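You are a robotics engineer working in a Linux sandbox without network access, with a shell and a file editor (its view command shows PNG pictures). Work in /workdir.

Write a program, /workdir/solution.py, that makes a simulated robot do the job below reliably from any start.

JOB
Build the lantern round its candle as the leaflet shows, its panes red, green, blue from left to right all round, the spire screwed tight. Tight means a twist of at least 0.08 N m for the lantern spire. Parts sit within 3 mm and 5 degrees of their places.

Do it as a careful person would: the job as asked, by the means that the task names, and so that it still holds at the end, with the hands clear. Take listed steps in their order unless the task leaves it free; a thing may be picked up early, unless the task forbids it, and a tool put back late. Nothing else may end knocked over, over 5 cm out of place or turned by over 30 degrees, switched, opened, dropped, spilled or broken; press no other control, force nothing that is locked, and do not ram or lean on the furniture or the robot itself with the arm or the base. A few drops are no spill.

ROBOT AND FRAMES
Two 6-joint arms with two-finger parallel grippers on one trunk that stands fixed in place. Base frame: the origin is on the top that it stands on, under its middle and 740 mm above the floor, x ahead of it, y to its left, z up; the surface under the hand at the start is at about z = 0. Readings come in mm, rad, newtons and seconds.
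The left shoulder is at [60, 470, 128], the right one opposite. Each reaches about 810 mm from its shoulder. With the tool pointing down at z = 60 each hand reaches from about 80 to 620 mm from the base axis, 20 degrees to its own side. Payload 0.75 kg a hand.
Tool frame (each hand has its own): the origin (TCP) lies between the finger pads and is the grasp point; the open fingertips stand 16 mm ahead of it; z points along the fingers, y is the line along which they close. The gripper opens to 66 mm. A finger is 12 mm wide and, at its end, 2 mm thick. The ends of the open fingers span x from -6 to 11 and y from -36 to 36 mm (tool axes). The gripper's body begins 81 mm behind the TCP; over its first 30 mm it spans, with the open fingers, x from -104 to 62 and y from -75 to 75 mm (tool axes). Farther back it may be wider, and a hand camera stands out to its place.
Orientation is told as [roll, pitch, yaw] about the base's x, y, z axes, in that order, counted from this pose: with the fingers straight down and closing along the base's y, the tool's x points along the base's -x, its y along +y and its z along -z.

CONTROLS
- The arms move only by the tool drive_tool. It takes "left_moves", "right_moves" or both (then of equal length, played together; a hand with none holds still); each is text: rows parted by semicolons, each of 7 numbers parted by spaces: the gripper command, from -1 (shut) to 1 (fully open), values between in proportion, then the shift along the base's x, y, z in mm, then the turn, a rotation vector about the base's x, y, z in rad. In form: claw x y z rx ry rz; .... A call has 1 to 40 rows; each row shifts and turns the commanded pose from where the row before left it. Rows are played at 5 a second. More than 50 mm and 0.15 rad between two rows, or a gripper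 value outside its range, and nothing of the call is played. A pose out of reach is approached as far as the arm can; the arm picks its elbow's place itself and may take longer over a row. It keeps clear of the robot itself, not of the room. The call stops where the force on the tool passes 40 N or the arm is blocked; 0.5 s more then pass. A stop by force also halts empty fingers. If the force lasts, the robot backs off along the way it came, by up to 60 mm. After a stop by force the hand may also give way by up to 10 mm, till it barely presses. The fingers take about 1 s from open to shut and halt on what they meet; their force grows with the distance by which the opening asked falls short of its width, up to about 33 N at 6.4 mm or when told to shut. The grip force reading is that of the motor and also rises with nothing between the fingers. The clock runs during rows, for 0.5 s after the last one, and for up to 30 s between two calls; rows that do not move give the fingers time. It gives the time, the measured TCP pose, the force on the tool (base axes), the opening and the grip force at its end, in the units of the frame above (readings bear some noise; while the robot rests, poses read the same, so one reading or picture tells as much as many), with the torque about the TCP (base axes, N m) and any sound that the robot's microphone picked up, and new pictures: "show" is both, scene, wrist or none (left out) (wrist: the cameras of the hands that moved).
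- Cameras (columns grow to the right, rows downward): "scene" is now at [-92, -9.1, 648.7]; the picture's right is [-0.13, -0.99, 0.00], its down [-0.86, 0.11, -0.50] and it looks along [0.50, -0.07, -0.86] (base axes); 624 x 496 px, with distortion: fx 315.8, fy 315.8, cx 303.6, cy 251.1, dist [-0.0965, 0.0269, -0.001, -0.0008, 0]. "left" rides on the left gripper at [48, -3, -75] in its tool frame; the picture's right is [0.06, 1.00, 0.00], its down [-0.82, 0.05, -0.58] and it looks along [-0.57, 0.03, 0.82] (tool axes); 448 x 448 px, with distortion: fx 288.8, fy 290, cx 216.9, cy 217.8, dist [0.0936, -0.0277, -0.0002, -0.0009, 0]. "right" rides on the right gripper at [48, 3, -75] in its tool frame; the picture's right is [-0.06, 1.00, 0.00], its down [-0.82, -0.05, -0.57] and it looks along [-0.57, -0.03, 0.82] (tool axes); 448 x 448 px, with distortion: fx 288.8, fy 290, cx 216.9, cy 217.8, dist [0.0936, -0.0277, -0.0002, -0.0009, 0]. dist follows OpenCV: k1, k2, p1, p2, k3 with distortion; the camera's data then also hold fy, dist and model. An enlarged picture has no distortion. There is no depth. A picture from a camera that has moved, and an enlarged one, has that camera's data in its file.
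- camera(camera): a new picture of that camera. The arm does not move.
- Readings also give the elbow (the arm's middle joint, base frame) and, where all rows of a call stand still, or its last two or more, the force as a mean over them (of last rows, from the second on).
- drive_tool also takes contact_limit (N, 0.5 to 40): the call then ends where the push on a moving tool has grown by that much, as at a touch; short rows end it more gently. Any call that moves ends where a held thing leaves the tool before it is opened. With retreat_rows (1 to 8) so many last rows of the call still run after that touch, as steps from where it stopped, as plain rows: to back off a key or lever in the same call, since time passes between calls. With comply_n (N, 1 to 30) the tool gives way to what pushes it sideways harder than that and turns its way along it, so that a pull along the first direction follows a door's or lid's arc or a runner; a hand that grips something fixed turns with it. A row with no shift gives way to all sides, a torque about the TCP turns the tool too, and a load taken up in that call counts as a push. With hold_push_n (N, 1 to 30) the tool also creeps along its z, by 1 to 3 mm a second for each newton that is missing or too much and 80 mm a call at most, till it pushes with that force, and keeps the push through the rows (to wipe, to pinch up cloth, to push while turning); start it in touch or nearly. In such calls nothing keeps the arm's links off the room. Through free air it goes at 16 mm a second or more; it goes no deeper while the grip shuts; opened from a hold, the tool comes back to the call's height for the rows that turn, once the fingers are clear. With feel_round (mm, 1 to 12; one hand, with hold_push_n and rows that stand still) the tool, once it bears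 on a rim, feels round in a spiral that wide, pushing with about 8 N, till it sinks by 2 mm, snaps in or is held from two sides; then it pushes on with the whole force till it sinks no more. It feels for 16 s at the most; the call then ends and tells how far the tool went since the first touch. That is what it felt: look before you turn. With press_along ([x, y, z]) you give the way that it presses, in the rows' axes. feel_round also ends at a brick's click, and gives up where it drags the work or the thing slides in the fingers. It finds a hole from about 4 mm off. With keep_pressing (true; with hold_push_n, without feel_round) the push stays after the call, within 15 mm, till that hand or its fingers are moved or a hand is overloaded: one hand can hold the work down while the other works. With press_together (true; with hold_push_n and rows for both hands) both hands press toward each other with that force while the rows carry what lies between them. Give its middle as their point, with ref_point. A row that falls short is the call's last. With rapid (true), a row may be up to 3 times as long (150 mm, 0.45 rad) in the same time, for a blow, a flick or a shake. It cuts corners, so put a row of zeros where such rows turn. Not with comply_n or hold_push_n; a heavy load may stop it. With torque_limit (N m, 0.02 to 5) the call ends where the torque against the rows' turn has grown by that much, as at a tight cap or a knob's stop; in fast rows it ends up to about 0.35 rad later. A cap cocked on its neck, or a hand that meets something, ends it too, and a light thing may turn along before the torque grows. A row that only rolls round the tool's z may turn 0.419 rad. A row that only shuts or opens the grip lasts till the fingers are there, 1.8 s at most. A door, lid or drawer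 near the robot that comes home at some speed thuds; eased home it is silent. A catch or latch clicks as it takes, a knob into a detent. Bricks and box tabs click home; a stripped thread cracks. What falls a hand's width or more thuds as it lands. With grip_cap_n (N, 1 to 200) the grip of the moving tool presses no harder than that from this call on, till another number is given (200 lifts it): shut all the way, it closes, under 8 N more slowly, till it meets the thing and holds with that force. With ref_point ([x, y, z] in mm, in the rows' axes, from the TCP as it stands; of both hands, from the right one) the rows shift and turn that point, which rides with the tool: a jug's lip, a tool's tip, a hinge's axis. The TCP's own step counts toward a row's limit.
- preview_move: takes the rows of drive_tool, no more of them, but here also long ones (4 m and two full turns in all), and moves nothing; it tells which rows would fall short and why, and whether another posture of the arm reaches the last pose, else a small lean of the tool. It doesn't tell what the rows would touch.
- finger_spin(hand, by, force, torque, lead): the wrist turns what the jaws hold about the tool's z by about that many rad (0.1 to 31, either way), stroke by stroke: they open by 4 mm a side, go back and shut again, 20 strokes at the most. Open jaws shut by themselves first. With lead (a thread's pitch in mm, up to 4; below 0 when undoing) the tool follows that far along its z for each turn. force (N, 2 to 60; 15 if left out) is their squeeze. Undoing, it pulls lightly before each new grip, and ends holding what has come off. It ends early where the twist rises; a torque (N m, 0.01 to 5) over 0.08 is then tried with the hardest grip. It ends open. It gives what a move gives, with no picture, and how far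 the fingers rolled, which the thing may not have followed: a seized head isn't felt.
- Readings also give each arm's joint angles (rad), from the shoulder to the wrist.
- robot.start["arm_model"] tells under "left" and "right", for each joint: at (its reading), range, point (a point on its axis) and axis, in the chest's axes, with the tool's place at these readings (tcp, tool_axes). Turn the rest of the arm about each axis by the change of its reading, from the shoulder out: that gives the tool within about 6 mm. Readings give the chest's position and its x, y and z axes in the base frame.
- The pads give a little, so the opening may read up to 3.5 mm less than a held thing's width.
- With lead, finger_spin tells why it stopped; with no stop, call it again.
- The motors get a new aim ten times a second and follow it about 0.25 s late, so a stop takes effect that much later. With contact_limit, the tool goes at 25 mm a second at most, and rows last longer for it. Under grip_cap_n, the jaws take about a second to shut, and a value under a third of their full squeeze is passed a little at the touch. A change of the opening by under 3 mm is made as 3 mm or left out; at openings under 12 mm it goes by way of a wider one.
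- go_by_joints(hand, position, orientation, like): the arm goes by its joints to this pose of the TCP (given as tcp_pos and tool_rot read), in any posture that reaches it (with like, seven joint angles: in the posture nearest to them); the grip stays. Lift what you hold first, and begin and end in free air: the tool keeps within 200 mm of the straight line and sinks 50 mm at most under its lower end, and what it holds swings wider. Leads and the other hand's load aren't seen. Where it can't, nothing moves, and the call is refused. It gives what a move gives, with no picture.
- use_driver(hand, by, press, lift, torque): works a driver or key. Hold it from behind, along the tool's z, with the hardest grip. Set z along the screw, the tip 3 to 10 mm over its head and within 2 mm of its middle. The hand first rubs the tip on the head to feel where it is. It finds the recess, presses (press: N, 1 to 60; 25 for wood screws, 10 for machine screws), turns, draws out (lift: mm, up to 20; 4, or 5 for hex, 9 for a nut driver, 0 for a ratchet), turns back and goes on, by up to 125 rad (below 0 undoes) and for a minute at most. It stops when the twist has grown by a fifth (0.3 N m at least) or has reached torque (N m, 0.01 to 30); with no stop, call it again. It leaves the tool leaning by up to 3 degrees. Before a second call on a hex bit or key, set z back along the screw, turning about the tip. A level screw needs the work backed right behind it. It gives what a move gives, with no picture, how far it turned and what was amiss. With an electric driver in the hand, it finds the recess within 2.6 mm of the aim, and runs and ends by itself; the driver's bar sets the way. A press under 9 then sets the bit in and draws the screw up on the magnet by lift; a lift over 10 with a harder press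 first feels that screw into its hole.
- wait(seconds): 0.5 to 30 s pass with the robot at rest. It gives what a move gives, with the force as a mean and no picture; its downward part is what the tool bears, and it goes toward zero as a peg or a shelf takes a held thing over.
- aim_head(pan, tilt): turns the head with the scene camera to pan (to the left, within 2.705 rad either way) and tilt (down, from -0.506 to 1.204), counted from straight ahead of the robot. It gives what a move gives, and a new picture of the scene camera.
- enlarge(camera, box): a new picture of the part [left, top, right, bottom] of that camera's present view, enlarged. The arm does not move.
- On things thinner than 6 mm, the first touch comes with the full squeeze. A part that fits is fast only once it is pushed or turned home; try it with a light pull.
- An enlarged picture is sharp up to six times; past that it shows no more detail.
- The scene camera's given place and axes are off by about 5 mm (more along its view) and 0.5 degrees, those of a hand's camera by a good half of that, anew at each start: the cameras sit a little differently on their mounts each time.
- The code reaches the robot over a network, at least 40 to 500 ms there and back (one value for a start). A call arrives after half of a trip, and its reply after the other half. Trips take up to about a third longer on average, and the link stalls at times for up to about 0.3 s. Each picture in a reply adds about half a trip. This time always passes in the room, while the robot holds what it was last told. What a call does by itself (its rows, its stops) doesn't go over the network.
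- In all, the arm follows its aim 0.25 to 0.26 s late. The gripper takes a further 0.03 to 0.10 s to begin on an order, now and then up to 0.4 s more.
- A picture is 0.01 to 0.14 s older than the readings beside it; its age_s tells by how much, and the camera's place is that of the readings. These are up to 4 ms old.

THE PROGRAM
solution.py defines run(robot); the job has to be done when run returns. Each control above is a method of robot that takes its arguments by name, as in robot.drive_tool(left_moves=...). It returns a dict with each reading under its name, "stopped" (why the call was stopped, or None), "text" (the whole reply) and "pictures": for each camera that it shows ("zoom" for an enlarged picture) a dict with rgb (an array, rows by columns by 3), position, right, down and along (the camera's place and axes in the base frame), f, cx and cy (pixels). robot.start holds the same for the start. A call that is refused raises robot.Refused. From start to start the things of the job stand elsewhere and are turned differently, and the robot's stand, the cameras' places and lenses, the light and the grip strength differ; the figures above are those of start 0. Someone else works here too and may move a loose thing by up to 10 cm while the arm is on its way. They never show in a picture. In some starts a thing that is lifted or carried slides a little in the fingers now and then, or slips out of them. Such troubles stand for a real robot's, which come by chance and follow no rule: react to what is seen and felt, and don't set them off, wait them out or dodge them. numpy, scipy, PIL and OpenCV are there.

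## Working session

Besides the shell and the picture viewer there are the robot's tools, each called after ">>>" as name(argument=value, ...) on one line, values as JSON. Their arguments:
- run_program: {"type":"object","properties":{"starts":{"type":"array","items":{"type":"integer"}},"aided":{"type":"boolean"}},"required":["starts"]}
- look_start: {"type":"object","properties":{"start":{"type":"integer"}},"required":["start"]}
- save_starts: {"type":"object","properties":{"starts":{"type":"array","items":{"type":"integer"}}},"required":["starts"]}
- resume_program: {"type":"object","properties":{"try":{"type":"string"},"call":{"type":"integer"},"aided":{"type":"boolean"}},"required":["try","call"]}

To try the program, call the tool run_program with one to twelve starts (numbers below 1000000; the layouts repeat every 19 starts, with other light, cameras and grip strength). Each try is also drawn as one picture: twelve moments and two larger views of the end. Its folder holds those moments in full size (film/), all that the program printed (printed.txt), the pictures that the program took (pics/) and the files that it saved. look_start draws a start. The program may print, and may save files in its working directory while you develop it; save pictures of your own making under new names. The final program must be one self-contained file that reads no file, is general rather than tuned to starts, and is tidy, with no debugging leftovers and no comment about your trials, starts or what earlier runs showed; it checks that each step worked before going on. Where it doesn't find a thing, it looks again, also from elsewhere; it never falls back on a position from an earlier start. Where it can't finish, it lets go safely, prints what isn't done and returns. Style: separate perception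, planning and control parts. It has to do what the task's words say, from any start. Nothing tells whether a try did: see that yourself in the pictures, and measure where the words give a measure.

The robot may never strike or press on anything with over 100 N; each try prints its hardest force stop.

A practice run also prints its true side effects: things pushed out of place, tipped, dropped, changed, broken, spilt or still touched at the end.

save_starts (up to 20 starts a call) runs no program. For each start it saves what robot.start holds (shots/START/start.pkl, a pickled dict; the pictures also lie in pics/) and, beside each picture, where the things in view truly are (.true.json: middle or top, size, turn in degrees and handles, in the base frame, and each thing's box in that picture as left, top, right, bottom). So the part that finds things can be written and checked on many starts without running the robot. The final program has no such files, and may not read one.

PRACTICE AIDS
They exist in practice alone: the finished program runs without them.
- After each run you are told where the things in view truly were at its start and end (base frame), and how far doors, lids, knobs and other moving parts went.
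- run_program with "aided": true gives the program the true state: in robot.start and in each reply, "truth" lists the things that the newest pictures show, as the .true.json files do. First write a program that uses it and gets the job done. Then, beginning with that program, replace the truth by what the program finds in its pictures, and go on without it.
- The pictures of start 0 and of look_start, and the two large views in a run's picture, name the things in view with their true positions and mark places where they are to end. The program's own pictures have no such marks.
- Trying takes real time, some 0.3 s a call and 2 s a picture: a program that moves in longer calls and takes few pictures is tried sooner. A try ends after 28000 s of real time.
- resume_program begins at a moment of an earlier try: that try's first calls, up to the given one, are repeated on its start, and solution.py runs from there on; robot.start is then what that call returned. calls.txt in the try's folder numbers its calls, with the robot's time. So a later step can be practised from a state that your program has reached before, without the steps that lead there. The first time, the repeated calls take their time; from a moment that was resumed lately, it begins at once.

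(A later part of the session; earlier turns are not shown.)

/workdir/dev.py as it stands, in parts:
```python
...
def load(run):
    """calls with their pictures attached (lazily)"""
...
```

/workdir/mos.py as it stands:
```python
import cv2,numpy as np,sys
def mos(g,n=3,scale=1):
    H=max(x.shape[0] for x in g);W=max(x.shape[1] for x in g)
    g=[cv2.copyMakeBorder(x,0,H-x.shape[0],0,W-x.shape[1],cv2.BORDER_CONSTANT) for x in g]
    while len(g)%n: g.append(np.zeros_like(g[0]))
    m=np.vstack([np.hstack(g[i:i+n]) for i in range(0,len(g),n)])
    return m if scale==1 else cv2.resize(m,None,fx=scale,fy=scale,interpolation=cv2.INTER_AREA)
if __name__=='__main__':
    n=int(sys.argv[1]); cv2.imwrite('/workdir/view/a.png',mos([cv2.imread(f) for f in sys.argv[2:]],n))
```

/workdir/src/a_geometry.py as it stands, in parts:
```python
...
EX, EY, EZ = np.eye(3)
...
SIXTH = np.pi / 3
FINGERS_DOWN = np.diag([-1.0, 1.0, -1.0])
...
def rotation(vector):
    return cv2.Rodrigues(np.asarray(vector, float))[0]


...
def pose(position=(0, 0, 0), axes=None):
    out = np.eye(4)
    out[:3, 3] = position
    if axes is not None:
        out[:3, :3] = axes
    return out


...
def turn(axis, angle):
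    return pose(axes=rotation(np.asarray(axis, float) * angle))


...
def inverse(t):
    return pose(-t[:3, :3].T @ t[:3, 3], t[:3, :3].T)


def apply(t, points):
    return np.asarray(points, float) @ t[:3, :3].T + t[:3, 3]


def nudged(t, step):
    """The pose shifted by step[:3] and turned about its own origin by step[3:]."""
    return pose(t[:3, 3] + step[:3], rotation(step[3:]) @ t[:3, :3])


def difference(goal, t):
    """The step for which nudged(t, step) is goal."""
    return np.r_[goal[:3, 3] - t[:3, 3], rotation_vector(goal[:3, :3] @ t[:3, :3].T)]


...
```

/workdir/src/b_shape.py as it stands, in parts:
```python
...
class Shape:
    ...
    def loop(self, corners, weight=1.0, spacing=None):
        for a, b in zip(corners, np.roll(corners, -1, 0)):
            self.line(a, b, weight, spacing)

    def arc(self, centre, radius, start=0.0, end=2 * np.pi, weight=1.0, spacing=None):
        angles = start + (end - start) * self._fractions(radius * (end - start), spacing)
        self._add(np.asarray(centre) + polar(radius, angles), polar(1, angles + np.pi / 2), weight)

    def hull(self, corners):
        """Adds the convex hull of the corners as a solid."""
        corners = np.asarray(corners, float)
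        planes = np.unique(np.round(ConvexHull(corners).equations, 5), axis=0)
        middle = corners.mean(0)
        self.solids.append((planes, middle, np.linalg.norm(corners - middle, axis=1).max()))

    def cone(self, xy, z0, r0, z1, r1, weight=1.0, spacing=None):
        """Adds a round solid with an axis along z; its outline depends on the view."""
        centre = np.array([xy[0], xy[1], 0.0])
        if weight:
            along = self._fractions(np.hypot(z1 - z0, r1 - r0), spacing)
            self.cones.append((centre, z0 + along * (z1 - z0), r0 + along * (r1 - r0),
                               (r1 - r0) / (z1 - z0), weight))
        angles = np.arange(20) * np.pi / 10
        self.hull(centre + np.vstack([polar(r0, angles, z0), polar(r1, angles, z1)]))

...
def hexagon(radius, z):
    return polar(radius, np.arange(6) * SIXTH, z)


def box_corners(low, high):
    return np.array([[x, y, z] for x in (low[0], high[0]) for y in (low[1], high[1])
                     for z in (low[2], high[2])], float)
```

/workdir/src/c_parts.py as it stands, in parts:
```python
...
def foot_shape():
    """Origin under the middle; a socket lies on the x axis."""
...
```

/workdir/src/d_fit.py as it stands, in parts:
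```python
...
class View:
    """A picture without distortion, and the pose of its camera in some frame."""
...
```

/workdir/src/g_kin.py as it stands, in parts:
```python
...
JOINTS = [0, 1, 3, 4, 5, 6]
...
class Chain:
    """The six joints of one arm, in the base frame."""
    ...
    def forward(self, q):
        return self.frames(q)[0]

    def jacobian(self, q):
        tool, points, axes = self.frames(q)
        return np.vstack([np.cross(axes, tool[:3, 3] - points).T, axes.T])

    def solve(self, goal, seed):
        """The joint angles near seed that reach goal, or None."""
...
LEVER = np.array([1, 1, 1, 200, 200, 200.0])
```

View /workdir/start0/pics/000_scene.png

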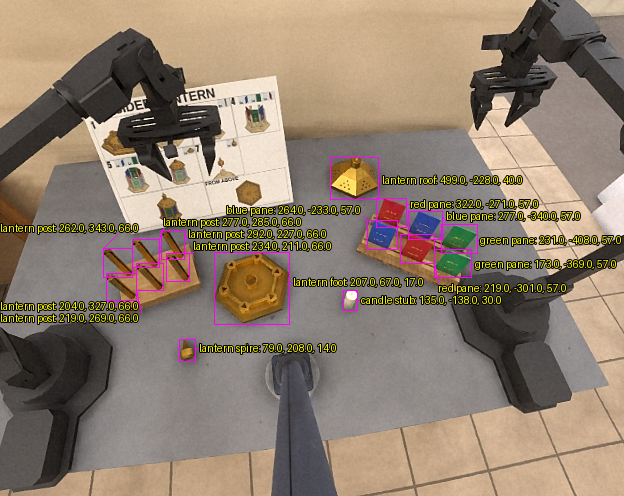

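```bash
cd /workdir; cat m_rest.py m_fing.py m_rack.py; ls runs; ls view; for d in runs/*; do echo $d $(ls $d/pics | wc -l); done
```

```text
from dev import *
import inspect
l=pickle.load(open('runs/004_start16/log.pkl','rb'))
defaults=lambda f:{k:float(v.default) for k,v in inspect.signature(f).parameters.items()}
def post(r=8,w=1.9,d=3.8,L=96):
    s=Shape(0.5)
    a=np.arcsin(w/r)
    for k in range(3):
        T=turn(EZ,k*2*SIXTH); x=r*np.cos(a)
        s.arc((0,0,0),r,k*2*SIXTH+a,(k+1)*2*SIXTH-a)
        P=apply(T,[[x,-w,0],[d,-w,0],[d,w,0],[x,w,0]])
        for i in range(3): s.line(P[i],P[i+1])
        for p in P[[0,3]]: s.line(p,p-[0,0,60],spacing=3)
    s.cone((0,0),-60,r,0,r,spacing=3)
    return s
ims=[]
groups=[]
v=View(l[20]['pic'])
def corners():
    return np.vstack([apply(turn(EZ,k*2*SIXTH),[[7.77,-1.9,0],[7.77,1.9,0]]) for k in range(3)])
for i,U in ((20,[(122,248),(127,290),(227,339),(262,316),(248,201),(214,183)]),(23,[(1111-896,280),(1143-896,278),(1200-896,304),(1186-896,326),(1091-896,337),(1064-896,319)])):
    v=View(l[i]['pic'])
    best=None
    for UU in (U,U[::-1]):
        T=pnp(v,corners(),UU)
        print(T[:3,2],T[:3,3])
        if T[2,2]>0: best=T
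    T=pose(best[:3,3],turn_between(best[:3,2],EZ)@best[:3,:3])
    groups.append([[v],T])
P=shape_fit(post,defaults(post),groups,['w','d'],tols=(2,2,1.5,1,1,1,0.7,0.5,0.5,0.3,0.3,.2))
for g in groups: print(g[1][:3,3],np.degrees(rotation_vector(g[1]))); ims.append(overlay(g[0][0],[(post(**P),g[1])],1))
def spire(r0=10,z1=4,r=14,z2=17,r3=5.2,z3=24,r4=1.5,z4=42,h=3.2):
    s=Shape(1)
    for (za,ra),(zb,rb) in zip([(0,r0),(z1,r),(z2,r),(z3,r3)],[(z1,r),(z2,r),(z3,r3),(z4,r4)]):
        s.cone((0,0),za,ra,zb,rb); s.arc((0,0,za),ra)
    s.arc((0,0,z4),r4,spacing=0.5); s.arc((0,0,0),h,spacing=0.5)
    return s
groups=[]
for i,U in ((26,[(312,240),(38,247)]),(28,[(303,185),(290,335)])):
    v=View(l[i]['pic']); A=v.at_height(np.array(U,float),14+(5 if i==26 else 8)); z=unit(A[1]-A[0])
    groups.append([[v],pose(A[0],turn_between(EZ,z))])
P=shape_fit(spire,defaults(spire),groups,['r0','z1','z2','r3','z3','r4','h','z4'],tols=(4,4,3,3,2,2,1.5,1,1,1,0.7,0.5,0.5,0.3,0.3,.2))
for g in groups: print(g[1][:3,3],g[1][:3,2]); ims.append(overlay(g[0][0],[(spire(**P),g[1])],1))
def roof(R=73.5,z1=10,R2=42,z2=42,R3=12,z3=55,rk=11,zk=72,rs=2.5,zs=80,z0=0):
    s=Shape(2)
    prof=[(R,z0),(R,z1),(R2,z2),(R3,z3)]
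    for r,z in prof: s.loop(hexagon(r,z))
    for (ra,za),(rb,zb) in zip(prof,prof[1:]):
        for a,b in zip(hexagon(ra,za),hexagon(rb,zb)): s.line(a,b)
    s.hull(np.vstack([hexagon(r,z) for r,z in prof]))
    s.cone((0,0),z3,rk,zk,rk,spacing=1); s.arc((0,0,zk),rk,spacing=1); s.cone((0,0),zk,rs,zs,rs,spacing=1); s.arc((0,0,zs),1.7,spacing=1)
    return s
groups=[]
for i,PP,U in ((30,np.vstack([hexagon(73.5,10)[[0,1,2,3,4]],[[0,0,80]]]),[(1262-896,556-448),(1116-896,506-448),(1003-896,613-448),(1036-896,744-448),(1162-896,785-448),(1147-896,700-448)]),
            (33,np.vstack([hexagon(73.5,10)[[0,1,2]],[[0,0,80]],hexagon(73.5,0)[[1]]]),[(353,110),(218,69),(94,151),(241,288),(215,48)])):
    groups.append([[View(l[i]['pic']),View(l[i+1]['pic'])],pnp(View(l[i]['pic']),PP,U)])
P=shape_fit(roof,defaults(roof),groups,['z1','R2','z2','R3','z3','rk','zk','rs','zs'],tols=(4,4,4,4,3,3,3,2,2,1.5,1,1,1,0.7,0.5,0.5,0.3,0.3,.2))
for g in groups: print(g[1][:3,3],g[1][:3,2]); ims+= [overlay(v,[(roof(**P),g[1])],1) for v in g[0]]
cv2.imwrite('view/a.png',mos(ims,4))
from dev import *
from g_kin import *
def fingers(w,xn=6,xf=-6,t=2,xa=17,ya=12,xc=-12,yc=1,y0=0,zt=16):
    s=Shape(1.0)
    for sg in(-1,1):
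        P=lambda x,y,z:(x,sg*(w/2+y),z)
        s.line(P(xn,t,zt),P(xa,ya,-15),spacing=1.01);s.line(P(xn,y0,zt),P(xf,y0,zt),spacing=0.7);s.line(P(xf,y0,zt),P(xc,yc,-15),spacing=1.01)
    return s
def nominal(st,side): return inverse(tool_pose(st[side+'_tcp_pos'],st[side+'_tool_rot']))@reported_camera(st['pictures'][side])
sts=[pickle.load(open(f'shots/{i}/start.pkl','rb')) for i in range(19)]
NOM={}
for side in('left','right'):
    c=[nominal(s,side) for s in sts]; NOM[side]=nudged(c[0],np.mean([difference(x,c[0]) for x in c],0)); print(NOM[side][:3,3],rotation_vector(NOM[side]).round(4).tolist())
calls,notes=load(6)
V=[]
for n in notes:
    if n['kind']=='finger':
        for k in(1,2):
            v=View(picture(calls[n['call']+k][2]['files'][0]),NOM['left']); v.extra=dict(w=calls[n['call']][2]['left_width'])
            if v.extra['w']>5: V.append(v)
P=defaults(fingers)
G=best_guesses(V[0],fingers(66,**P),[np.eye(4)],8,grain=0.6)[0]
groups=[[V,G,np.eye(4)]]
P=shape_fit(fingers,P,groups,['xf','xa','ya','xc','yc'],tols=(3,3,3,2,2,2,1,1,1,.5,.5),prior=spread(0.3,0.001))
print(difference(groups[0][1],np.eye(4))*[1,1,1,57,57,57])
for st in sts:
    for side in NOM:
        v=View(st['pictures'][side],NOM[side]); v.extra=dict(w=st[side+'_width']); S=fingers(66,**P)
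        G=best_guesses(v,S,[np.eye(4)],8,grain=0.6)[0]
        f=fit([v],S,G,spread(3,0.005),4,anchor=np.eye(4))
        if f.support>0.75: groups.append([[v],f.pose,np.eye(4)])
print(len(groups))
for it in range(3):
    P=shape_fit(fingers,P,groups,['xn','xf','t','xa','ya','xc','yc','y0'],tols=(1,1,.5,.5,.5,.5,.5),prior=spread(1.5,0.003))
    D=np.array([difference(g[1],np.eye(4))*[1,1,1,57,57,57] for g in groups]);print(D.mean(0),D.std(0))
    m=D.mean(0); P['xn']+=m[0];P['xf']+=m[0];P['xa']+=m[0];P['xc']+=m[0]
    for g in groups: g[1]=nudged(g[1],np.r_[-m[0],0,0,0,0,0])
print(D[:10])
cv2.imwrite('view/a.png',mos([overlay(v,[(fingers(**P,**v.extra),groups[0][1])],1) for v in V[:4]]+[overlay(g[0][0],[(fingers(**P,w=66),g[1])],1) for g in groups[1:5]],4))
from dev import *
from c_parts import *
d='runs/002_start16/pics/'
vs={k:View(picture(d+f'{k:03d}_zoom.png')) for k in (8,9,10,11,12,13,1)}
FOOT=foot_shape(); F=upright([325,91,0],np.radians(-33))
f=fit([vs[8]],FOOT,best_guesses(vs[8],FOOT,[F],20)[0],spread(100,1),3); print(difference(f.pose,F)*[1,1,1,57,57,57],f.support)
for v in vs.values(): v.place(F@inverse(f.pose)@v.camera)
def prack(a=45,b=85,h=26,top=122):
    s=Shape(3)
    for z in(0,h): s.loop(np.array([[a,b,z],[-a,b,z],[-a,-b,z],[a,-b,z]]))
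    for x in(-a,a):
        for y in(-b,b): s.line((x,y,0),(x,y,h))
    s.hull(box_corners((-a,-b,0),(a,b,h)))
    for x in(-30,30):
        for y in(-60,0,60): s.cone((x,y),h,8,top,8); s.arc((x,y,top),8,spacing=1.5); s.arc((x,y,h),8,spacing=1.5)
    return s
g=[[[vs[9]],upright([381,389,0],np.radians(32))]]; g[0].append(g[0][1])
P=shape_fit(prack,defaults(prack),g,['a','b','h'],tols=(8,8,6,6,4,4,3,2,2,1,1,.5,.5),prior=spread([3,3,.01],[1e-4,1e-4,.02])); print(g[0][1][:3,3])
ims=[overlay(vs[9],[(prack(**P),g[0][1])],1)]
def boxed(s,lo,hi):
    for z in(lo[2],hi[2]): s.loop(np.array([[lo[0],lo[1],z],[hi[0],lo[1],z],[hi[0],hi[1],z],[lo[0],hi[1],z]]))
    for x in(lo[0],hi[0]):
        for y in(lo[1],hi[1]): s.line((x,y,lo[2]),(x,y,hi[2]))
    s.hull(box_corners(lo,hi))
def qrack(a=125,b=60,h=10,ra=120,rw=12,rh=28,gap=2,row=35,pitch=82):
    s=Shape(3); boxed(s,(-a,-b,0),(a,b,h))
    for y in(-row,row):
        boxed(s,(-ra,y+gap,h),(ra,y+rw,rh));boxed(s,(-ra,y-rw,h),(ra,y-gap,rh))
        for x in(-pitch,0,pitch): boxed(s,(x-26,y-1.5,10),(x+26,y+1.5,104))
    return s
g=[[[vs[10]],upright([254.3,-250.3,0],np.radians(-61))]]; g[0].append(g[0][1])
print(apply(inverse(g[0][1]),vs[10].at_height(np.array([[1272-1248,270],[1405-1248,472],[1808-1248,266]],float),10)))
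P=shape_fit(qrack,defaults(qrack),g,['a','b','ra','rw','rh','row','pitch','gap'],tols=(6,6,4,4,3,3,2,2,1,1,.5,.5),prior=spread([3,3,.01],[1e-4,1e-4,.02])); print(g[0][1][:3,3])
ims+=[overlay(vs[10],[(qrack(**P),g[0][1])],1)]
def candle(r=11,zs=58,rt=9,top=60):
    s=Shape(1); s.cone((0,0),0,r,zs,r); s.cone((0,0),zs,r,top,rt);s.arc((0,0,0),r);s.arc((0,0,zs),r);s.arc((0,0,top),rt); return s
G=best_guesses(vs[13],candle(),[upright([164,47,0],0)],10)[0]
g=[[[vs[13]],upright([*G[:2,3],0],0)]]; g[0].append(g[0][1])
P=shape_fit(candle,defaults(candle),g,['r','zs','rt','top'],tols=(3,3,2,2,1,1,.5,.5),prior=spread([3,3,.01],1e-4)); print(g[0][1][:3,3])
ims+=[overlay(vs[13],[(candle(**P),g[0][1])],1)]
cv2.imwrite('view/a.png',mos(ims,3))
l=pickle.load(open('runs/004_start16/log.pkl','rb'))
w=View(picture(d+'000_scene.png')); w.place(vs[8].camera)
v=vs[1]
im=v.rgb.min(2)>120
cs,_=cv2.findContours(im.astype(np.uint8),cv2.RETR_EXTERNAL,cv2.CHAIN_APPROX_SIMPLE); c=max(cs,key=cv2.contourArea); q=cv2.approxPolyDP(c,8,True)[:,0].astype(float); print(q)
for z in(0,200,230,260): print(z,v.at_height(q,z)[:,:2].round().tolist())
002_start16
003_start16
004_start16
005_start1
006_start2
a.png
b.png
m0.png
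m12.png
m18.png
m6.png
runs/002_start16 32
runs/003_start16 10
runs/004_start16 84
runs/005_start1 318
runs/006_start2 170
```

```bash
cd /workdir; cat shots/0/pics/*scene*.true.json | head -c 2500; echo; python3 -c "
import pickle
s=pickle.load(open('shots/0/start.pkl','rb'))
print(s.keys()); print(s['text'][:1500]); print(s['arm_model']['left'])
"
```

```text
{"time_s": 0.0, "things": [{"name": "lantern foot", "centre": [207.0, 67.0, 17.0], "size": [152.0, 176.0, 33.0], "yaw": -107.0, "tilt": 0, "foot_top_z": [0.0, 33.0], "box": [214, 252, 289, 324]}, {"name": "candle stub", "centre": [135.0, -138.0, 30.0], "size": [22.0, 22.0, 60.0], "yaw": -128.0, "tilt": 0, "foot_top_z": [0.0, 60.0], "box": [343, 290, 357, 310]}, {"name": "lantern post", "centre": [204.0, 327.0, 66.0], "size": [16.0, 16.0, 112.0], "yaw": 15.0, "tilt": 0, "foot_top_z": [10.0, 122.0], "box": [106, 273, 136, 300]}, {"name": "lantern post", "centre": [219.0, 269.0, 66.0], "size": [16.0, 16.0, 112.0], "yaw": 15.0, "tilt": 0, "foot_top_z": [10.0, 122.0], "box": [136, 263, 163, 290]}, {"name": "lantern post", "centre": [234.0, 211.0, 66.0], "size": [16.0, 16.0, 112.0], "yaw": 15.0, "tilt": 0, "foot_top_z": [10.0, 122.0], "box": [166, 253, 189, 281]}, {"name": "lantern post", "centre": [262.0, 343.0, 66.0], "size": [16.0, 16.0, 112.0], "yaw": 15.0, "tilt": 0, "foot_top_z": [10.0, 122.0], "box": [103, 248, 132, 277]}, {"name": "lantern post", "centre": [277.0, 285.0, 66.0], "size": [16.0, 16.0, 112.0], "yaw": 15.0, "tilt": 0, "foot_top_z": [10.0, 122.0], "box": [132, 239, 159, 267]}, {"name": "lantern post", "centre": [292.0, 227.0, 66.0], "size": [16.0, 16.0, 112.0], "yaw": 15.0, "tilt": 0, "foot_top_z": [10.0, 122.0], "box": [161, 230, 184, 259]}, {"name": "red pane", "centre": [219.0, -301.0, 57.0], "size":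 [52.0, 3.0, 94.0], "yaw": -124.0, "tilt": 1, "foot_top_z": [10.0, 104.0], "box": [400, 234, 434, 263]}, {"name": "green pane", "centre": [231.0, -408.0, 57.0], "size": [52.0, 3.0, 94.0], "yaw": -124.0, "tilt": 1, "foot_top_z": [10.0, 104.0], "box": [441, 224, 477, 253]}, {"name": "blue pane", "centre": [264.0, -233.0, 57.0], "size": [52.0, 3.0, 94.0], "yaw": -124.0, "tilt": 1, "foot_top_z": [10.0, 104.0], "box": [367, 220, 397, 249]}, {"name": "red pane", "centre": [322.0, -271.0, 57.0], "size": [52.0, 3.0, 94.0], "yaw": -124.0, "tilt": 1, "foot_top_z": [10.0, 104.0], "box": [376, 198, 406, 227]}, {"name": "green pane", "centre": [173.0, -369.0, 57.0], "size": [52.0, 3.0, 94.0], "yaw": -124.0, "tilt": 1, "foot_top_z": [10.0, 104.0], "box": [434, 249, 471, 277]}, {"name": "blue pane", "centre": [277.0, -340.0, 57.0], "size": [52.0, 3.0, 94.0], "yaw": -124.0, "tilt": 1, "foot_top_z": [10.0, 104.0], "box": [408, 211, 442, 239]}, {"name": "lantern roof", "centre": [499.0, -228.0, 40.0], "size": [127.0, 147.0, 80.0], "yaw": 82.0, "tilt": 0, "foot_to
dict_keys(['stopped', 'text', 'time_s', 'left_tcp_pos', 'left_tool_rot', 'left_force', 'left_wrist_torque', 'left_width', 'left_grip_force', 'left_joint angles', 'left_elbow', 'right_tcp_pos', 'right_tool_rot', 'right_force', 'right_wrist_torque', 'right_width', 'right_grip_force', 'right_joint angles', 'right_elbow', 'chest position', 'chest axes', 'head pan, tilt', 'pictures', 'arm_model'])
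time_s: 0.0
left_tcp_pos: [324.2, 142.9, 259.9]
left_tool_rot: [0.011, 0.009, -0.002]
left_force: [0.3, 0.1, -0.7]
left_wrist_torque: [0.0, -0.02, -0.01]
left_width: 66.0
left_grip_force: 0.2
left_joint angles: [0.892, 0.236, 0.0, 1.154, 0.0, 1.765, 0.888]
left_elbow: [141.0, 369.9, 405.9]
right_tcp_pos: [396.5, -469.7, 255.2]
right_tool_rot: [-0.002, 0.01, 0.0]
right_force: [-0.2, 0.3, 0.8]
right_wrist_torque: [-0.03, -0.03, -0.01]
right_width: 66.0
right_grip_force: 0.1
right_joint angles: [0.002, -0.066, 0.0, 1.557, -0.002, 1.662, 0.002]
right_elbow: [99.9, -470.0, 430.9]
chest position: [0.1, -0.0, 128.0]
chest axes: [[1.0, 0.0, 0.0], [0.0, 1.0, 0.0], [0.0, 0.0, 1.0]]
head pan, tilt: [-0.133, 1.045]
{'at': [0.89117, 0.23632, 0.0, 1.15384, 0.00035, 1.76523, 0.8889], 'range': [[-3.05433, 3.05433], [-1.81514, 1.22173], [0.0, 0.0], [0.03491, 3.10669], [-3.05433, 3.05433], [-1.8326, 2.19911], [-3.05433, 3.05433]], 'point': [[60.0, 470.0, -48.0], [60.0, 470.0, 0.0], [60.0, 470.0, 0.0], [140.5, 370.4, 277.8], [264.2, 217.3, 313.7], [326.0, 140.8, 331.7], [325.1, 141.9, 226.9]], 'axis': [[0.0, 0.0, -1.0], [0.7778, 0.6286, 0.0], [0.0, 0.0, 0.0], [0.7778, 0.6286, 0.0], [-0.6183, 0.7651, -0.1797], [0.7778, 0.6285, -0.0003], [0.0088, -0.0105, 0.9999]], 'slides': [False, False, False, False, False, False, False], 'tcp': [324.3, 142.9, 131.9], 'tool_axes': [[-1.0, 0.0014, 0.008], [0.0015, 0.9999, 0.0105], [-0.008, 0.0105, -0.9999]]}
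```

```bash
cd /workdir; python3 mos.py 3 runs/002_start16/pics/00[1-6]_zoom.png; ls runs/002_start16/pics
```

```text
000_left.json
000_left.png
000_right.json
000_right.png
000_scene.json
000_scene.png
001_zoom.json
001_zoom.png
002_zoom.json
002_zoom.png
003_zoom.json
003_zoom.png
004_zoom.json
004_zoom.png
005_zoom.json
005_zoom.png
006_zoom.json
006_zoom.png
007_zoom.json
007_zoom.png
008_zoom.json
008_zoom.png
009_zoom.json
009_zoom.png
010_zoom.json
010_zoom.png
011_zoom.json
011_zoom.png
012_zoom.json
012_zoom.png
013_zoom.json
013_zoom.png
```

View /workdir/view/a.png

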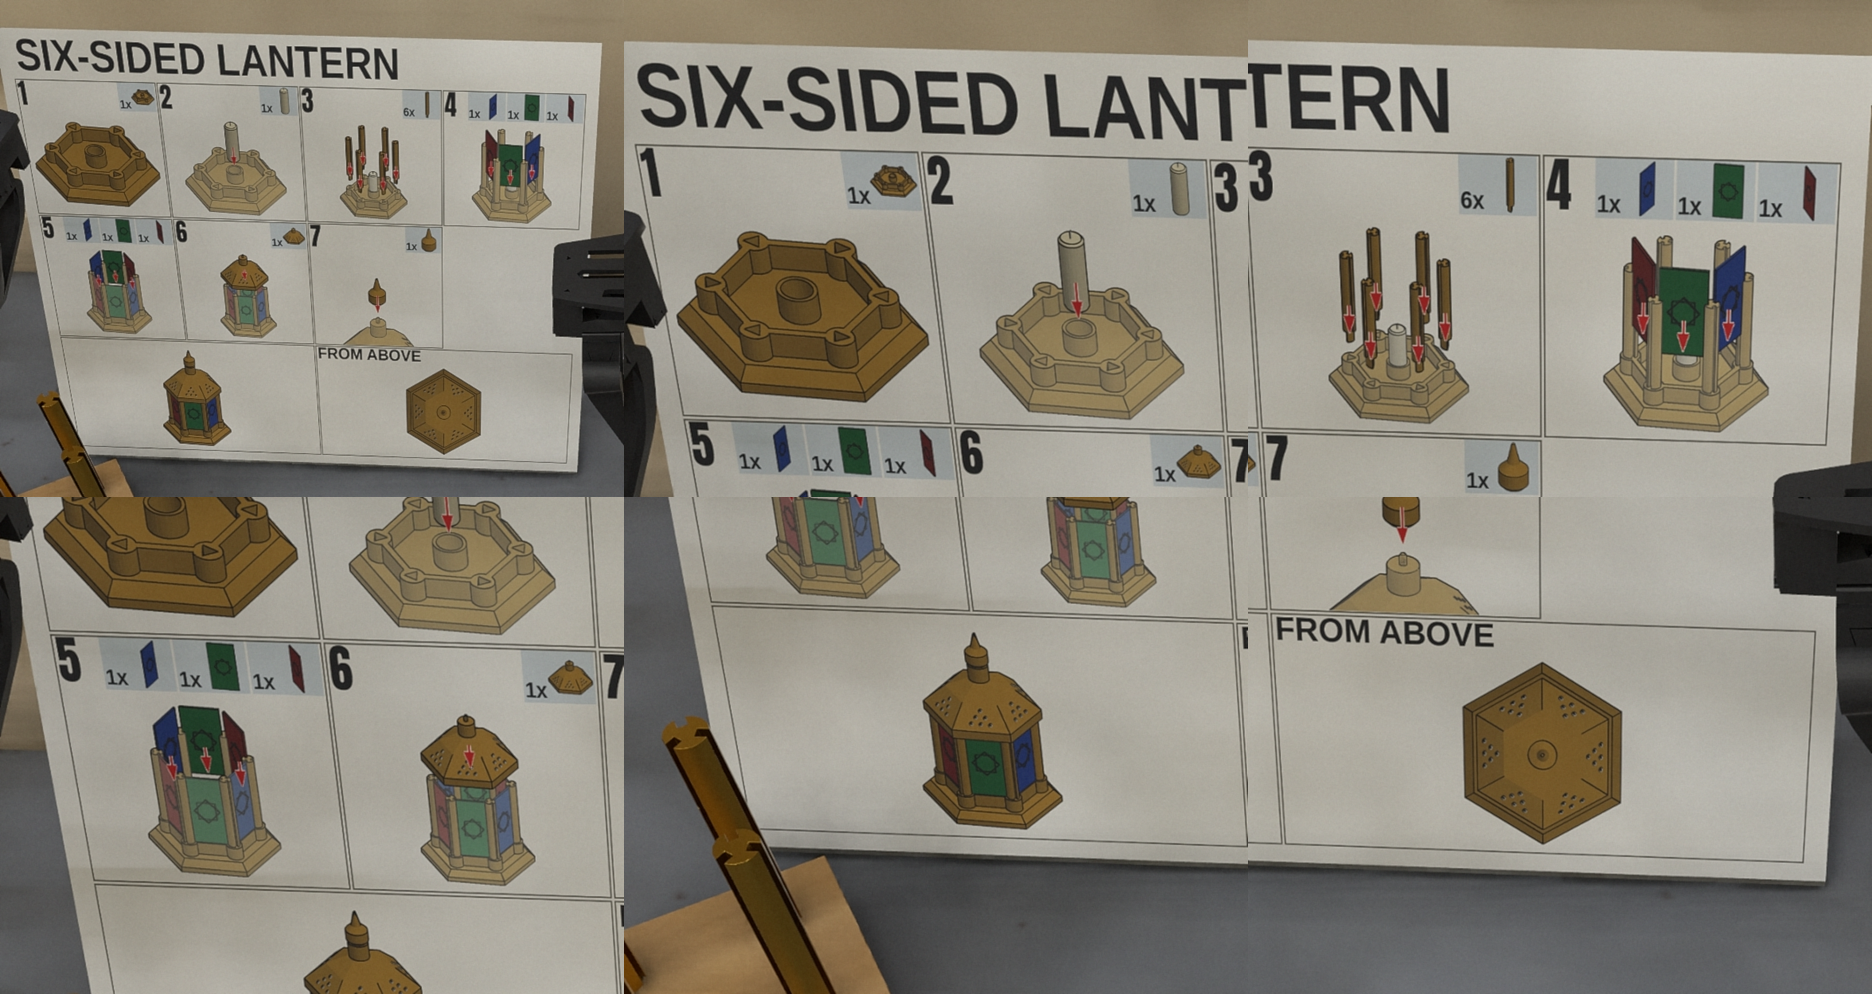

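```bash
cd /workdir; ls runs/006_start2/pics | tail -22; python3 - <<'E'
import glob,cv2
from mos import mos
f=sorted(glob.glob('runs/006_start2/pics/*.png'))[-10:]
cv2.imwrite('view/a.png',mos([cv2.imread(f[i]) for i in (0,2,4,6,8,9)],3))
E
cat runs/006_start2/pics/073_zoom.json; cat runs/006_start2/pics/072_left.json
```

```text
170_left.json
170_left.png
174_zoom.json
174_zoom.png
175_zoom.json
175_zoom.png
177_zoom.json
177_zoom.png
178_zoom.json
178_zoom.png
181_zoom.json
181_zoom.png
182_zoom.json
182_zoom.png
184_zoom.json
184_zoom.png
185_zoom.json
185_zoom.png
189_right.json
189_right.png
191_right.json
191_right.pngcat: runs/006_start2/pics/073_zoom.json: No such file or directory
cat: runs/006_start2/pics/072_left.json: No such file or directory
```

View /workdir/view/a.png

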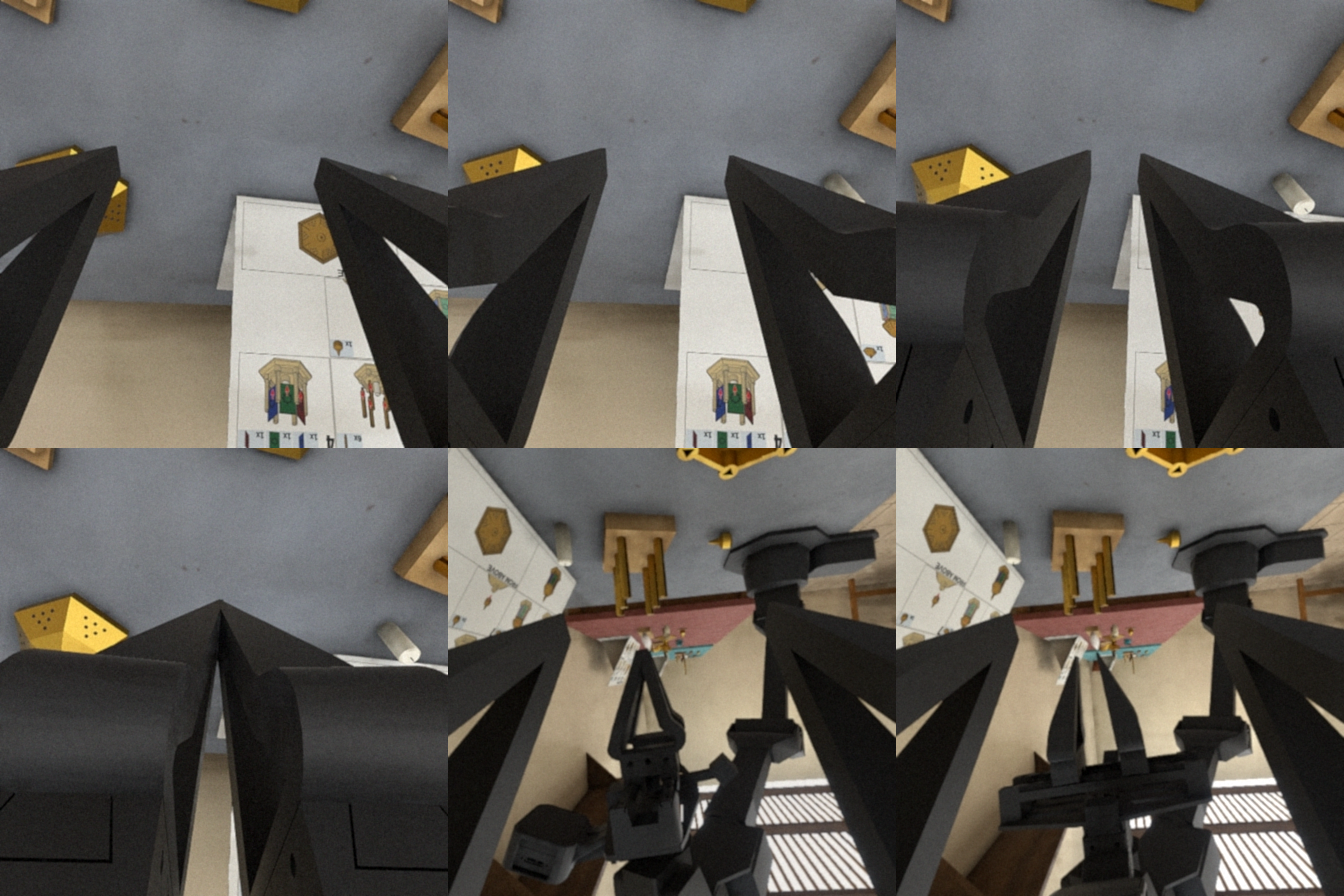

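```bash
cd /workdir; python3 - <<'E'
from dev import *
calls,notes=load(6)
seen=set()
for name,kw,r in calls:
    if name not in seen:
        seen.add(name); print(name,list(r.keys())[:30]); print('   ',r['text'][:120].replace('\n','|'),'...',r['text'][-200:].replace('\n','|'))
from g_kin import *
calls,notes=load(5)
for name,kw,r in calls:
    if 'reach' in r['text']: print(r['stopped'],r['text'][:300]); break
print(open('runs/006_start2/pics/185_zoom.json').read()); print(open('runs/006_start2/pics/170_left.json').read())
E
```

```text
start ['stopped', 'text', 'time_s', 'left_tcp_pos', 'left_tool_rot', 'left_force', 'left_wrist_torque', 'left_width', 'left_grip_force', 'left_joint angles', 'left_elbow', 'right_tcp_pos', 'right_tool_rot', 'right_force', 'right_wrist_torque', 'right_width', 'right_grip_force', 'right_joint angles', 'right_elbow', 'chest position', 'chest axes', 'head pan, tilt', 'truth', 'arm_model', 'pics']
    time_s: 0.0|left_tcp_pos: [331.4, 361.2, 333.1]|left_tool_rot: [0.004, 0.007, 0.0]|left_force: [-0.4, -0.2, -0.3]|left_w ...  0.0, 1.73, -0.002, 1.492, -0.003]|right_elbow: [98.9, -470.0, 430.9]|chest position: [-0.1, -0.1, 128.1]|chest axes: [[1.0, 0.0, 0.0], [0.0, 1.0, 0.0], [0.0, 0.0, 1.0]]|head pan, tilt: [0.051, 0.969]
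drive_tool ['stopped', 'text', 'time_s', 'left_tcp_pos', 'left_tool_rot', 'left_force', 'left_wrist_torque', 'left_width', 'left_grip_force', 'left_joint angles', 'left_elbow', 'right_tcp_pos', 'right_tool_rot', 'right_force', 'right_wrist_torque', 'right_width', 'right_grip_force', 'right_joint angles', 'right_elbow', "right joints allow a turn about the tool's z of", 'chest position', 'chest axes', 'head pan, tilt', 'truth', 'pics', 'files']
    time_s: 1.9|left_tcp_pos: [331.7, 361.1, 332.8]|left_tool_rot: [0.004, 0.005, 0.0]|left_force: [2.5, -0.6, 2.3]|left_wri ... 0.8]|right joints allow a turn about the tool's z of: [2.793, -3.316]|chest position: [-0.1, -0.1, 128.1]|chest axes: [[1.0, 0.0, 0.0], [0.0, 1.0, 0.0], [0.0, 0.0, 1.0]]|head pan, tilt: [0.051, 0.969]
go_by_joints ['stopped', 'text', 'time_s', 'left_tcp_pos', 'left_tool_rot', 'left_force', 'left_wrist_torque', 'left_width', 'left_grip_force', 'left_joint angles', 'left_elbow', 'right_tcp_pos', 'right_tool_rot', 'right_force', 'right_wrist_torque', 'right_width', 'right_grip_force', 'right_joint angles', 'right_elbow', 'chest position', 'chest axes', 'head pan, tilt', 'truth', 'pics', 'files']
    time_s: 6.5|left_tcp_pos: [226.6, 53.1, 183.3]|left_tool_rot: [-0.002, 0.007, -1.188]|left_force: [1.9, -2.8, 3.2]|left_ ...  0.0, 1.747, -0.003, 1.742, 0.272]|right_elbow: [22.0, -481.0, 430.8]|chest position: [-0.1, -0.1, 128.1]|chest axes: [[1.0, 0.0, 0.0], [0.0, 1.0, 0.0], [0.0, 0.0, 1.0]]|head pan, tilt: [0.051, 0.969]
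camera ['stopped', 'text', 'taken', 'truth', 'pics', 'files']
    taken ... taken
enlarge ['stopped', 'text', '1.04 times; it has an f, cx and cy of its own', 'truth', 'pics', 'files']
    1.04 times; it has an f, cx and cy of its own ... 1.04 times; it has an f, cx and cy of its own
None time_s: 65.9
left_tcp_pos: [232.8, -35.0, 188.5]
left_tool_rot: [-0.168, 0.002, -1.646]
left_force: [-1.3, 2.8, -1.3]
left_wrist_torque: [-0.06, -0.05, 0.0]
left_width: 65.9
left_grip_force: 0.0
left_joint angles: [1.185, 0.908, 0.0, 0.253, 0.168, 2.053, -0.389]
left_elbow: [163.0, 216.9, 266.0]
lef
{"position": [283.9, 54.8, 325.0], "right": [-0.0578, 0.9982, 0.0146], "down": [0.8221, 0.0393, 0.568], "along": [0.5663, 0.0448, -0.8229], "f": 547.3, "cx": 218.1, "cy": 201.8, "age_s": 0.031}
{"position": [202.8, 96.3, 219.4], "right": [0.9026, 0.4303, -0.0098], "down": [0.3611, -0.7447, 0.5612], "along": [0.2342, -0.5102, -0.8275], "f": 288.8, "cx": 216.9, "cy": 217.8, "fy": 290.0, "dist": [0.0936, -0.0277, -0.0002, -0.0009, 0], "model": "radial", "age_s": 0.036}
```

```bash
cd /workdir; python3 - <<'E'
from dev import *
calls,notes=load(5)
for name,kw,r in calls:
    if 'reach' in r['text']: print([l for l in r['text'].split('\n') if 'reach' in l],[k for k in r if 'reach' in k or 'row' in k]); break
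E
cat >> src/c_parts.py <<'E'


POST_RADIUS, POST_LENGTH, PEG_LENGTH = 8.0, 112.0, 16.0
GROOVE_HALF_WIDTH, GROOVE_DEPTH = 2.0, 4.5


def post_shape():
    """Origin under the peg; a groove faces along x."""
    shape = Shape(1.0)
    gap = np.arcsin(GROOVE_HALF_WIDTH / POST_RADIUS)
    lip, floor = POST_RADIUS * np.cos(gap), POST_RADIUS - GROOVE_DEPTH
    for k in range(3):
        angle = k * 2 * SIXTH
        for z in (PEG_LENGTH, POST_LENGTH):
            shape.arc((0, 0, z), POST_RADIUS, angle + gap, angle + 2 * SIXTH - gap)
        groove = apply(turn(EZ, angle), [[x, y * GROOVE_HALF_WIDTH, POST_LENGTH]
                                         for x, y in ((lip, -1), (floor, -1), (floor, 1), (lip, 1))])
        for a, b in zip(groove, groove[1:]):
            shape.line(a, b)
        for corner in groove[[0, 3]]:
            shape.line(corner, corner - (POST_LENGTH - PEG_LENGTH) * EZ, spacing=3)
    shape.cone((0, 0), PEG_LENGTH, POST_RADIUS, POST_LENGTH, POST_RADIUS, spacing=3)
    return shape


PANE_WIDTH, PANE_THICKNESS, PANE_HEIGHT = 52.0, 3.0, 94.0


def pane_shape():
    """Origin under the middle; x runs along the width."""
    shape = Shape(1.5)
    shape.box((-PANE_WIDTH / 2, -PANE_THICKNESS / 2, 0), (PANE_WIDTH / 2, PANE_THICKNESS / 2, PANE_HEIGHT))
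    return shape


def turned_shape(profile, spacing):
    """A round part from its profile, which lists heights and radii."""
    shape = Shape(spacing)
    for (z0, r0), (z1, r1) in zip(profile, profile[1:]):
        shape.cone((0, 0), z0, r0, z1, r1)
    for z, radius in profile:
        shape.arc((0, 0, z), radius)
    return shape


CANDLE_PROFILE = [(0, 11), (58, 11), (60, 9)]
SPIRE_PROFILE = [(0, 10), (4, 14), (17, 14), (24, 5.8), (42, 1.5)]
ROOF_PROFILE = [(0, 73.5), (12, 73.5), (37, 44), (51.5, 14)]
KNOB_RADIUS, KNOB_TOP, STUD_RADIUS, STUD_TOP = 12.5, 70.5, 2.5, 80.0


def roof_shape():
    """Origin under the middle; a corner lies on the x axis."""
    shape = Shape(2.5)
    tiers = [hexagon(radius, z) for z, radius in ROOF_PROFILE]
    for tier in tiers:
        shape.loop(tier)
    for lower, upper in zip(tiers, tiers[1:]):
        for a, b in zip(lower, upper):
            shape.line(a, b)
    shape.hull(np.vstack(tiers))
    for z0, z1, radius in ((ROOF_PROFILE[-1][0], KNOB_TOP, KNOB_RADIUS), (KNOB_TOP, STUD_TOP, STUD_RADIUS)):
        shape.cone((0, 0), z0, radius, z1, radius, spacing=1.2)
        shape.arc((0, 0, z1), radius, spacing=1.2)
    return shape


def gripper_shape(width):
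    """The fingers at this opening, in the tool's frame."""
    shape = Shape(1.0)
    for side in (-1, 1):
        def place(points):
            return (np.asarray(points, float) + (0, width / 2, 0)) * (1, side, 1)
        shape.line(*place([[8.04, 2.3, 16], [14.3, 15.5, -15]]))
        shape.line(*place([[8.04, 0, 16], [-1.85, 0, 16]]), spacing=0.7)
        shape.line(*place([[-1.85, 0, 16], [-13, 3, -15]]))
        sections = ((16, -1.85, 8.04, 2.3), (-15, -13, 14.3, 15.5), (-55, -27, 23, 30))
        shape.hull(place([[x, y, z] for z, low, high, thick in sections for x in (low, high) for y in (0.3, thick)]))
        shape.hull(place(box_corners((-30, 4, -85), (29, 45, -43))))
    return shape


FOOT, POST, PANE, ROOF = foot_shape(), post_shape(), pane_shape(), roof_shape()
CANDLE, SPIRE = turned_shape(CANDLE_PROFILE, 1.2), turned_shape(SPIRE_PROFILE, 0.8)
E
python3 - <<'E'
s=open('/workdir/src/b_shape.py').read()
s=s.replace('''    def cone(self''','''    def box(self, low, high, weight=1.0, spacing=None):
        corners = box_corners(low, high)
        for a in range(8):
            for bit in (1, 2, 4):
                if weight and not a & bit:
                    self.line(corners[a], corners[a | bit], weight, spacing)
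        self.hull(corners)

    def cone(self''')
open('/workdir/src/b_shape.py','w').write(s)
E
cat > src/h_arm.py <<'E'
from g_kin import *
from c_parts import *
from d_fit import *
# =============================================================================
# Control: moving one arm
# =============================================================================

FULL_OPENING = 66.0
CAMERA_MOUNTS = {"left": pose((47.86, -2.63, -74.92), rotation((-0.4903, -0.4616, 1.4599))),
                 "right": pose((47.65, 2.9, -75.71), rotation((-0.4692, -0.498, 1.5744)))}
DEAD_BAND = np.array([4, 22, 7, 6, 5, 6]) * 1e-3
SAG_PER_MM = np.array([0, 4e-5, 3e-5, 0, 0, 0])
ROW_SHIFT, ROW_TURN, ROWS_PER_CALL = 49.0, 0.148, 40


class Trouble(Exception):
    """A step did not work."""


class Link:
    """The robot and its newest readings."""

    def __init__(self, robot):
        self.robot = robot
        self.readings = dict(robot.start)

    def call(self, name, **arguments):
        try:
            reply = getattr(self.robot, name)(**arguments)
        except self.robot.Refused as refusal:
            raise Trouble(f"{name} was refused: {refusal}")
        self.readings.update(reply)
        return reply

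    def picture(self, camera, box=None):
        if box is None:
            return self.call("camera", camera=camera)["pictures"][camera]
        return self.call("enlarge", camera=camera, box=[int(round(v)) for v in box])["pictures"]["zoom"]


def eased(length, fastest, slowest):
    """The fractions of a way that are done after each row, with gentle steps at both ends."""
    first, last = [], []
    step = slowest
    while sum(first) + sum(last) < length:
        last.append(step)
        if sum(first) + sum(last) < length:
            first.append(min(fastest, 2 * step))
        step = min(fastest, 2 * step)
    steps = np.array(first + last[::-1] or [1.0])
    return np.cumsum(steps) / steps.sum()


class Arm:
    """One arm. Joint angles are in terms of the readings; tool poses are the true ones.

    A joint stands still while its aim lies within a dead band round a point that gravity shifts.
    Aims lead by that much, and both amounts are learned from where the joints come to rest.
    """

    def __init__(self, link, side):
        self.link, self.side = link, side
        self.chain = Chain(link.robot.start, side)
        self.offsets = np.zeros(6)
        self.mount = CAMERA_MOUNTS[side]
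        self.band, self.bias = DEAD_BAND.copy(), np.zeros(6)
        self.claw = 1.0
        self.aim = None

    def reading(self, name):
        return np.array(self.link.readings[f"{self.side}_{name}"], float)

    @property
    def q(self):
        return self.reading("joint angles")[JOINTS]

    @property
    def width(self):
        return float(self.reading("width"))

    @property
    def tool(self):
        return self.tool_at(self.q)

    def tool_at(self, q):
        return self.chain.forward(q + self.offsets)

    def joints_for(self, tool, seed):
        q = self.chain.solve(tool, seed + self.offsets)
        if q is None:
            raise Trouble(f"the {self.side} arm cannot reach a pose")
        return q - self.offsets

    def idle_aim(self, q):
        """The aim in the middle of the dead band."""
        return q + SAG_PER_MM * self.chain.jacobian(q)[2] - self.bias

    def regain_aim(self):
        """Sets the commanded pose, which the robot does not report, to a known one."""
        aim = self.idle_aim(self.q)
        goal = self.chain.forward(aim)
        angles = Rotation.from_matrix(goal[:3, :3] @ FINGERS_DOWN).as_euler("xyz")
        self.link.call("go_by_joints", hand=self.side, position=goal[:3, 3].tolist(), orientation=angles.tolist(),
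                       like=np.insert(aim, 2, 0.0).tolist())
        self.aim = aim

    def play(self, aims, **options):
        """Sends joint aims, one a row. Tells whether all of them were played."""
        if self.aim is None:
            self.regain_aim()
        rows, before = [], self.aim
        for aim in aims:
            step = difference(self.chain.forward(aim), self.chain.forward(before))
            count = 1 + int(max(np.linalg.norm(step[:3]) / ROW_SHIFT, np.linalg.norm(step[3:]) / ROW_TURN))
            rows += [" ".join(f"{v:.6f}" for v in (self.claw, *step / count))] * count
            before = aim
        self.aim = None
        for k in range(0, len(rows), ROWS_PER_CALL):
            reply = self.link.call("drive_tool", **{f"{self.side}_moves": ";".join(rows[k:k + ROWS_PER_CALL])}, **options)
            if reply["stopped"] or "reach" in reply["text"]:
                return False
        self.aim = before
        return True

    def follow(self, path, free=True, **options):
        """Takes the joints through the path, one entry a row. Tells whether all of it was played."""
        if self.aim is None:
            self.regain_aim()
        path = np.vstack([self.q, path])
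        steps = np.diff(path, axis=0)
        moving = np.ptp(path, axis=0) > 0.002
        sense, aims = np.zeros(6), []
        for q, step in zip(path, np.vstack([steps, np.zeros(6)])):
            sense = np.where(moving & (np.abs(step) > 1e-4), np.sign(step), sense)
            aims.append(self.idle_aim(q) + sense * self.band)
        played = self.play(aims, **options)
        if played and free:
            turned = (path[-1] - path[max(0, len(path) - 6):]) * sense
            error = np.clip(self.q - path[-1], -0.015, 0.015) * (turned.max(0) > 0.008)
            self.bias += 0.4 * error
            self.band = np.clip(self.band - 0.15 * sense * error, 0.5 * DEAD_BAND, 2 * DEAD_BAND)
        return played

    def line(self, goal, point=(0, 0, 0), fastest=30.0, slowest=3.0):
        """The joint path on which a point of the tool goes straight to where it is at the goal."""
        start, q, path = self.tool @ pose(point), self.q, []
        step = difference(goal @ pose(point), start)
        for done in eased(np.linalg.norm(step * LEVER), fastest, slowest):
            q = self.joints_for(nudged(start, done * step) @ inverse(pose(point)), q)
            path.append(q)
        return np.array(path)

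    def arrive(self, path):
        """Follows a path through free air and checks that the arm got to its end."""
        if not self.follow(path) or np.abs(self.q - path[-1]).max() > 0.05:
            raise Trouble(f"the {self.side} arm was held up: {self.link.readings['stopped']}")

    def move(self, goal, **pace):
        self.arrive(self.line(goal, **pace))

    def swing(self, goal):
        """Goes straight in joint space to the given joint angles."""
        q = self.q
        samples = [self.chain.forward(q + s * (goal - q)) for s in np.linspace(0, 1, 9)]
        steps = np.array([difference(b, a) for a, b in zip(samples, samples[1:])])
        length = 8 * max(np.linalg.norm(steps[:, :3], axis=1).max(), 310 * np.linalg.norm(steps[:, 3:], axis=1).max())
        self.arrive(q + eased(length, 43.0, 6.0)[:, None] * (goal - q))

    def open_to(self, width, **options):
        self.claw = 2 * width / FULL_OPENING - 1
        if self.aim is None:
            self.regain_aim()
        self.play([self.aim], **options)

    def camera_at(self, q):
        return self.tool_at(q) @ self.mount

    def look(self, box=(0, 0, 448, 448)):
        return View(self.link.picture(self.side, box), self.camera_at(self.q))

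    def fingers(self, margin=1.0):
        return gripper_shape(self.width), self.tool, margin
E
```

```text
['left hand out of reach, approached as far as the arm can: row 7 (row 7: the arm is stretched; short by 3.0 mm and 0.052 rad)'] ['left hand out of reach, approached as far as the arm can']
```

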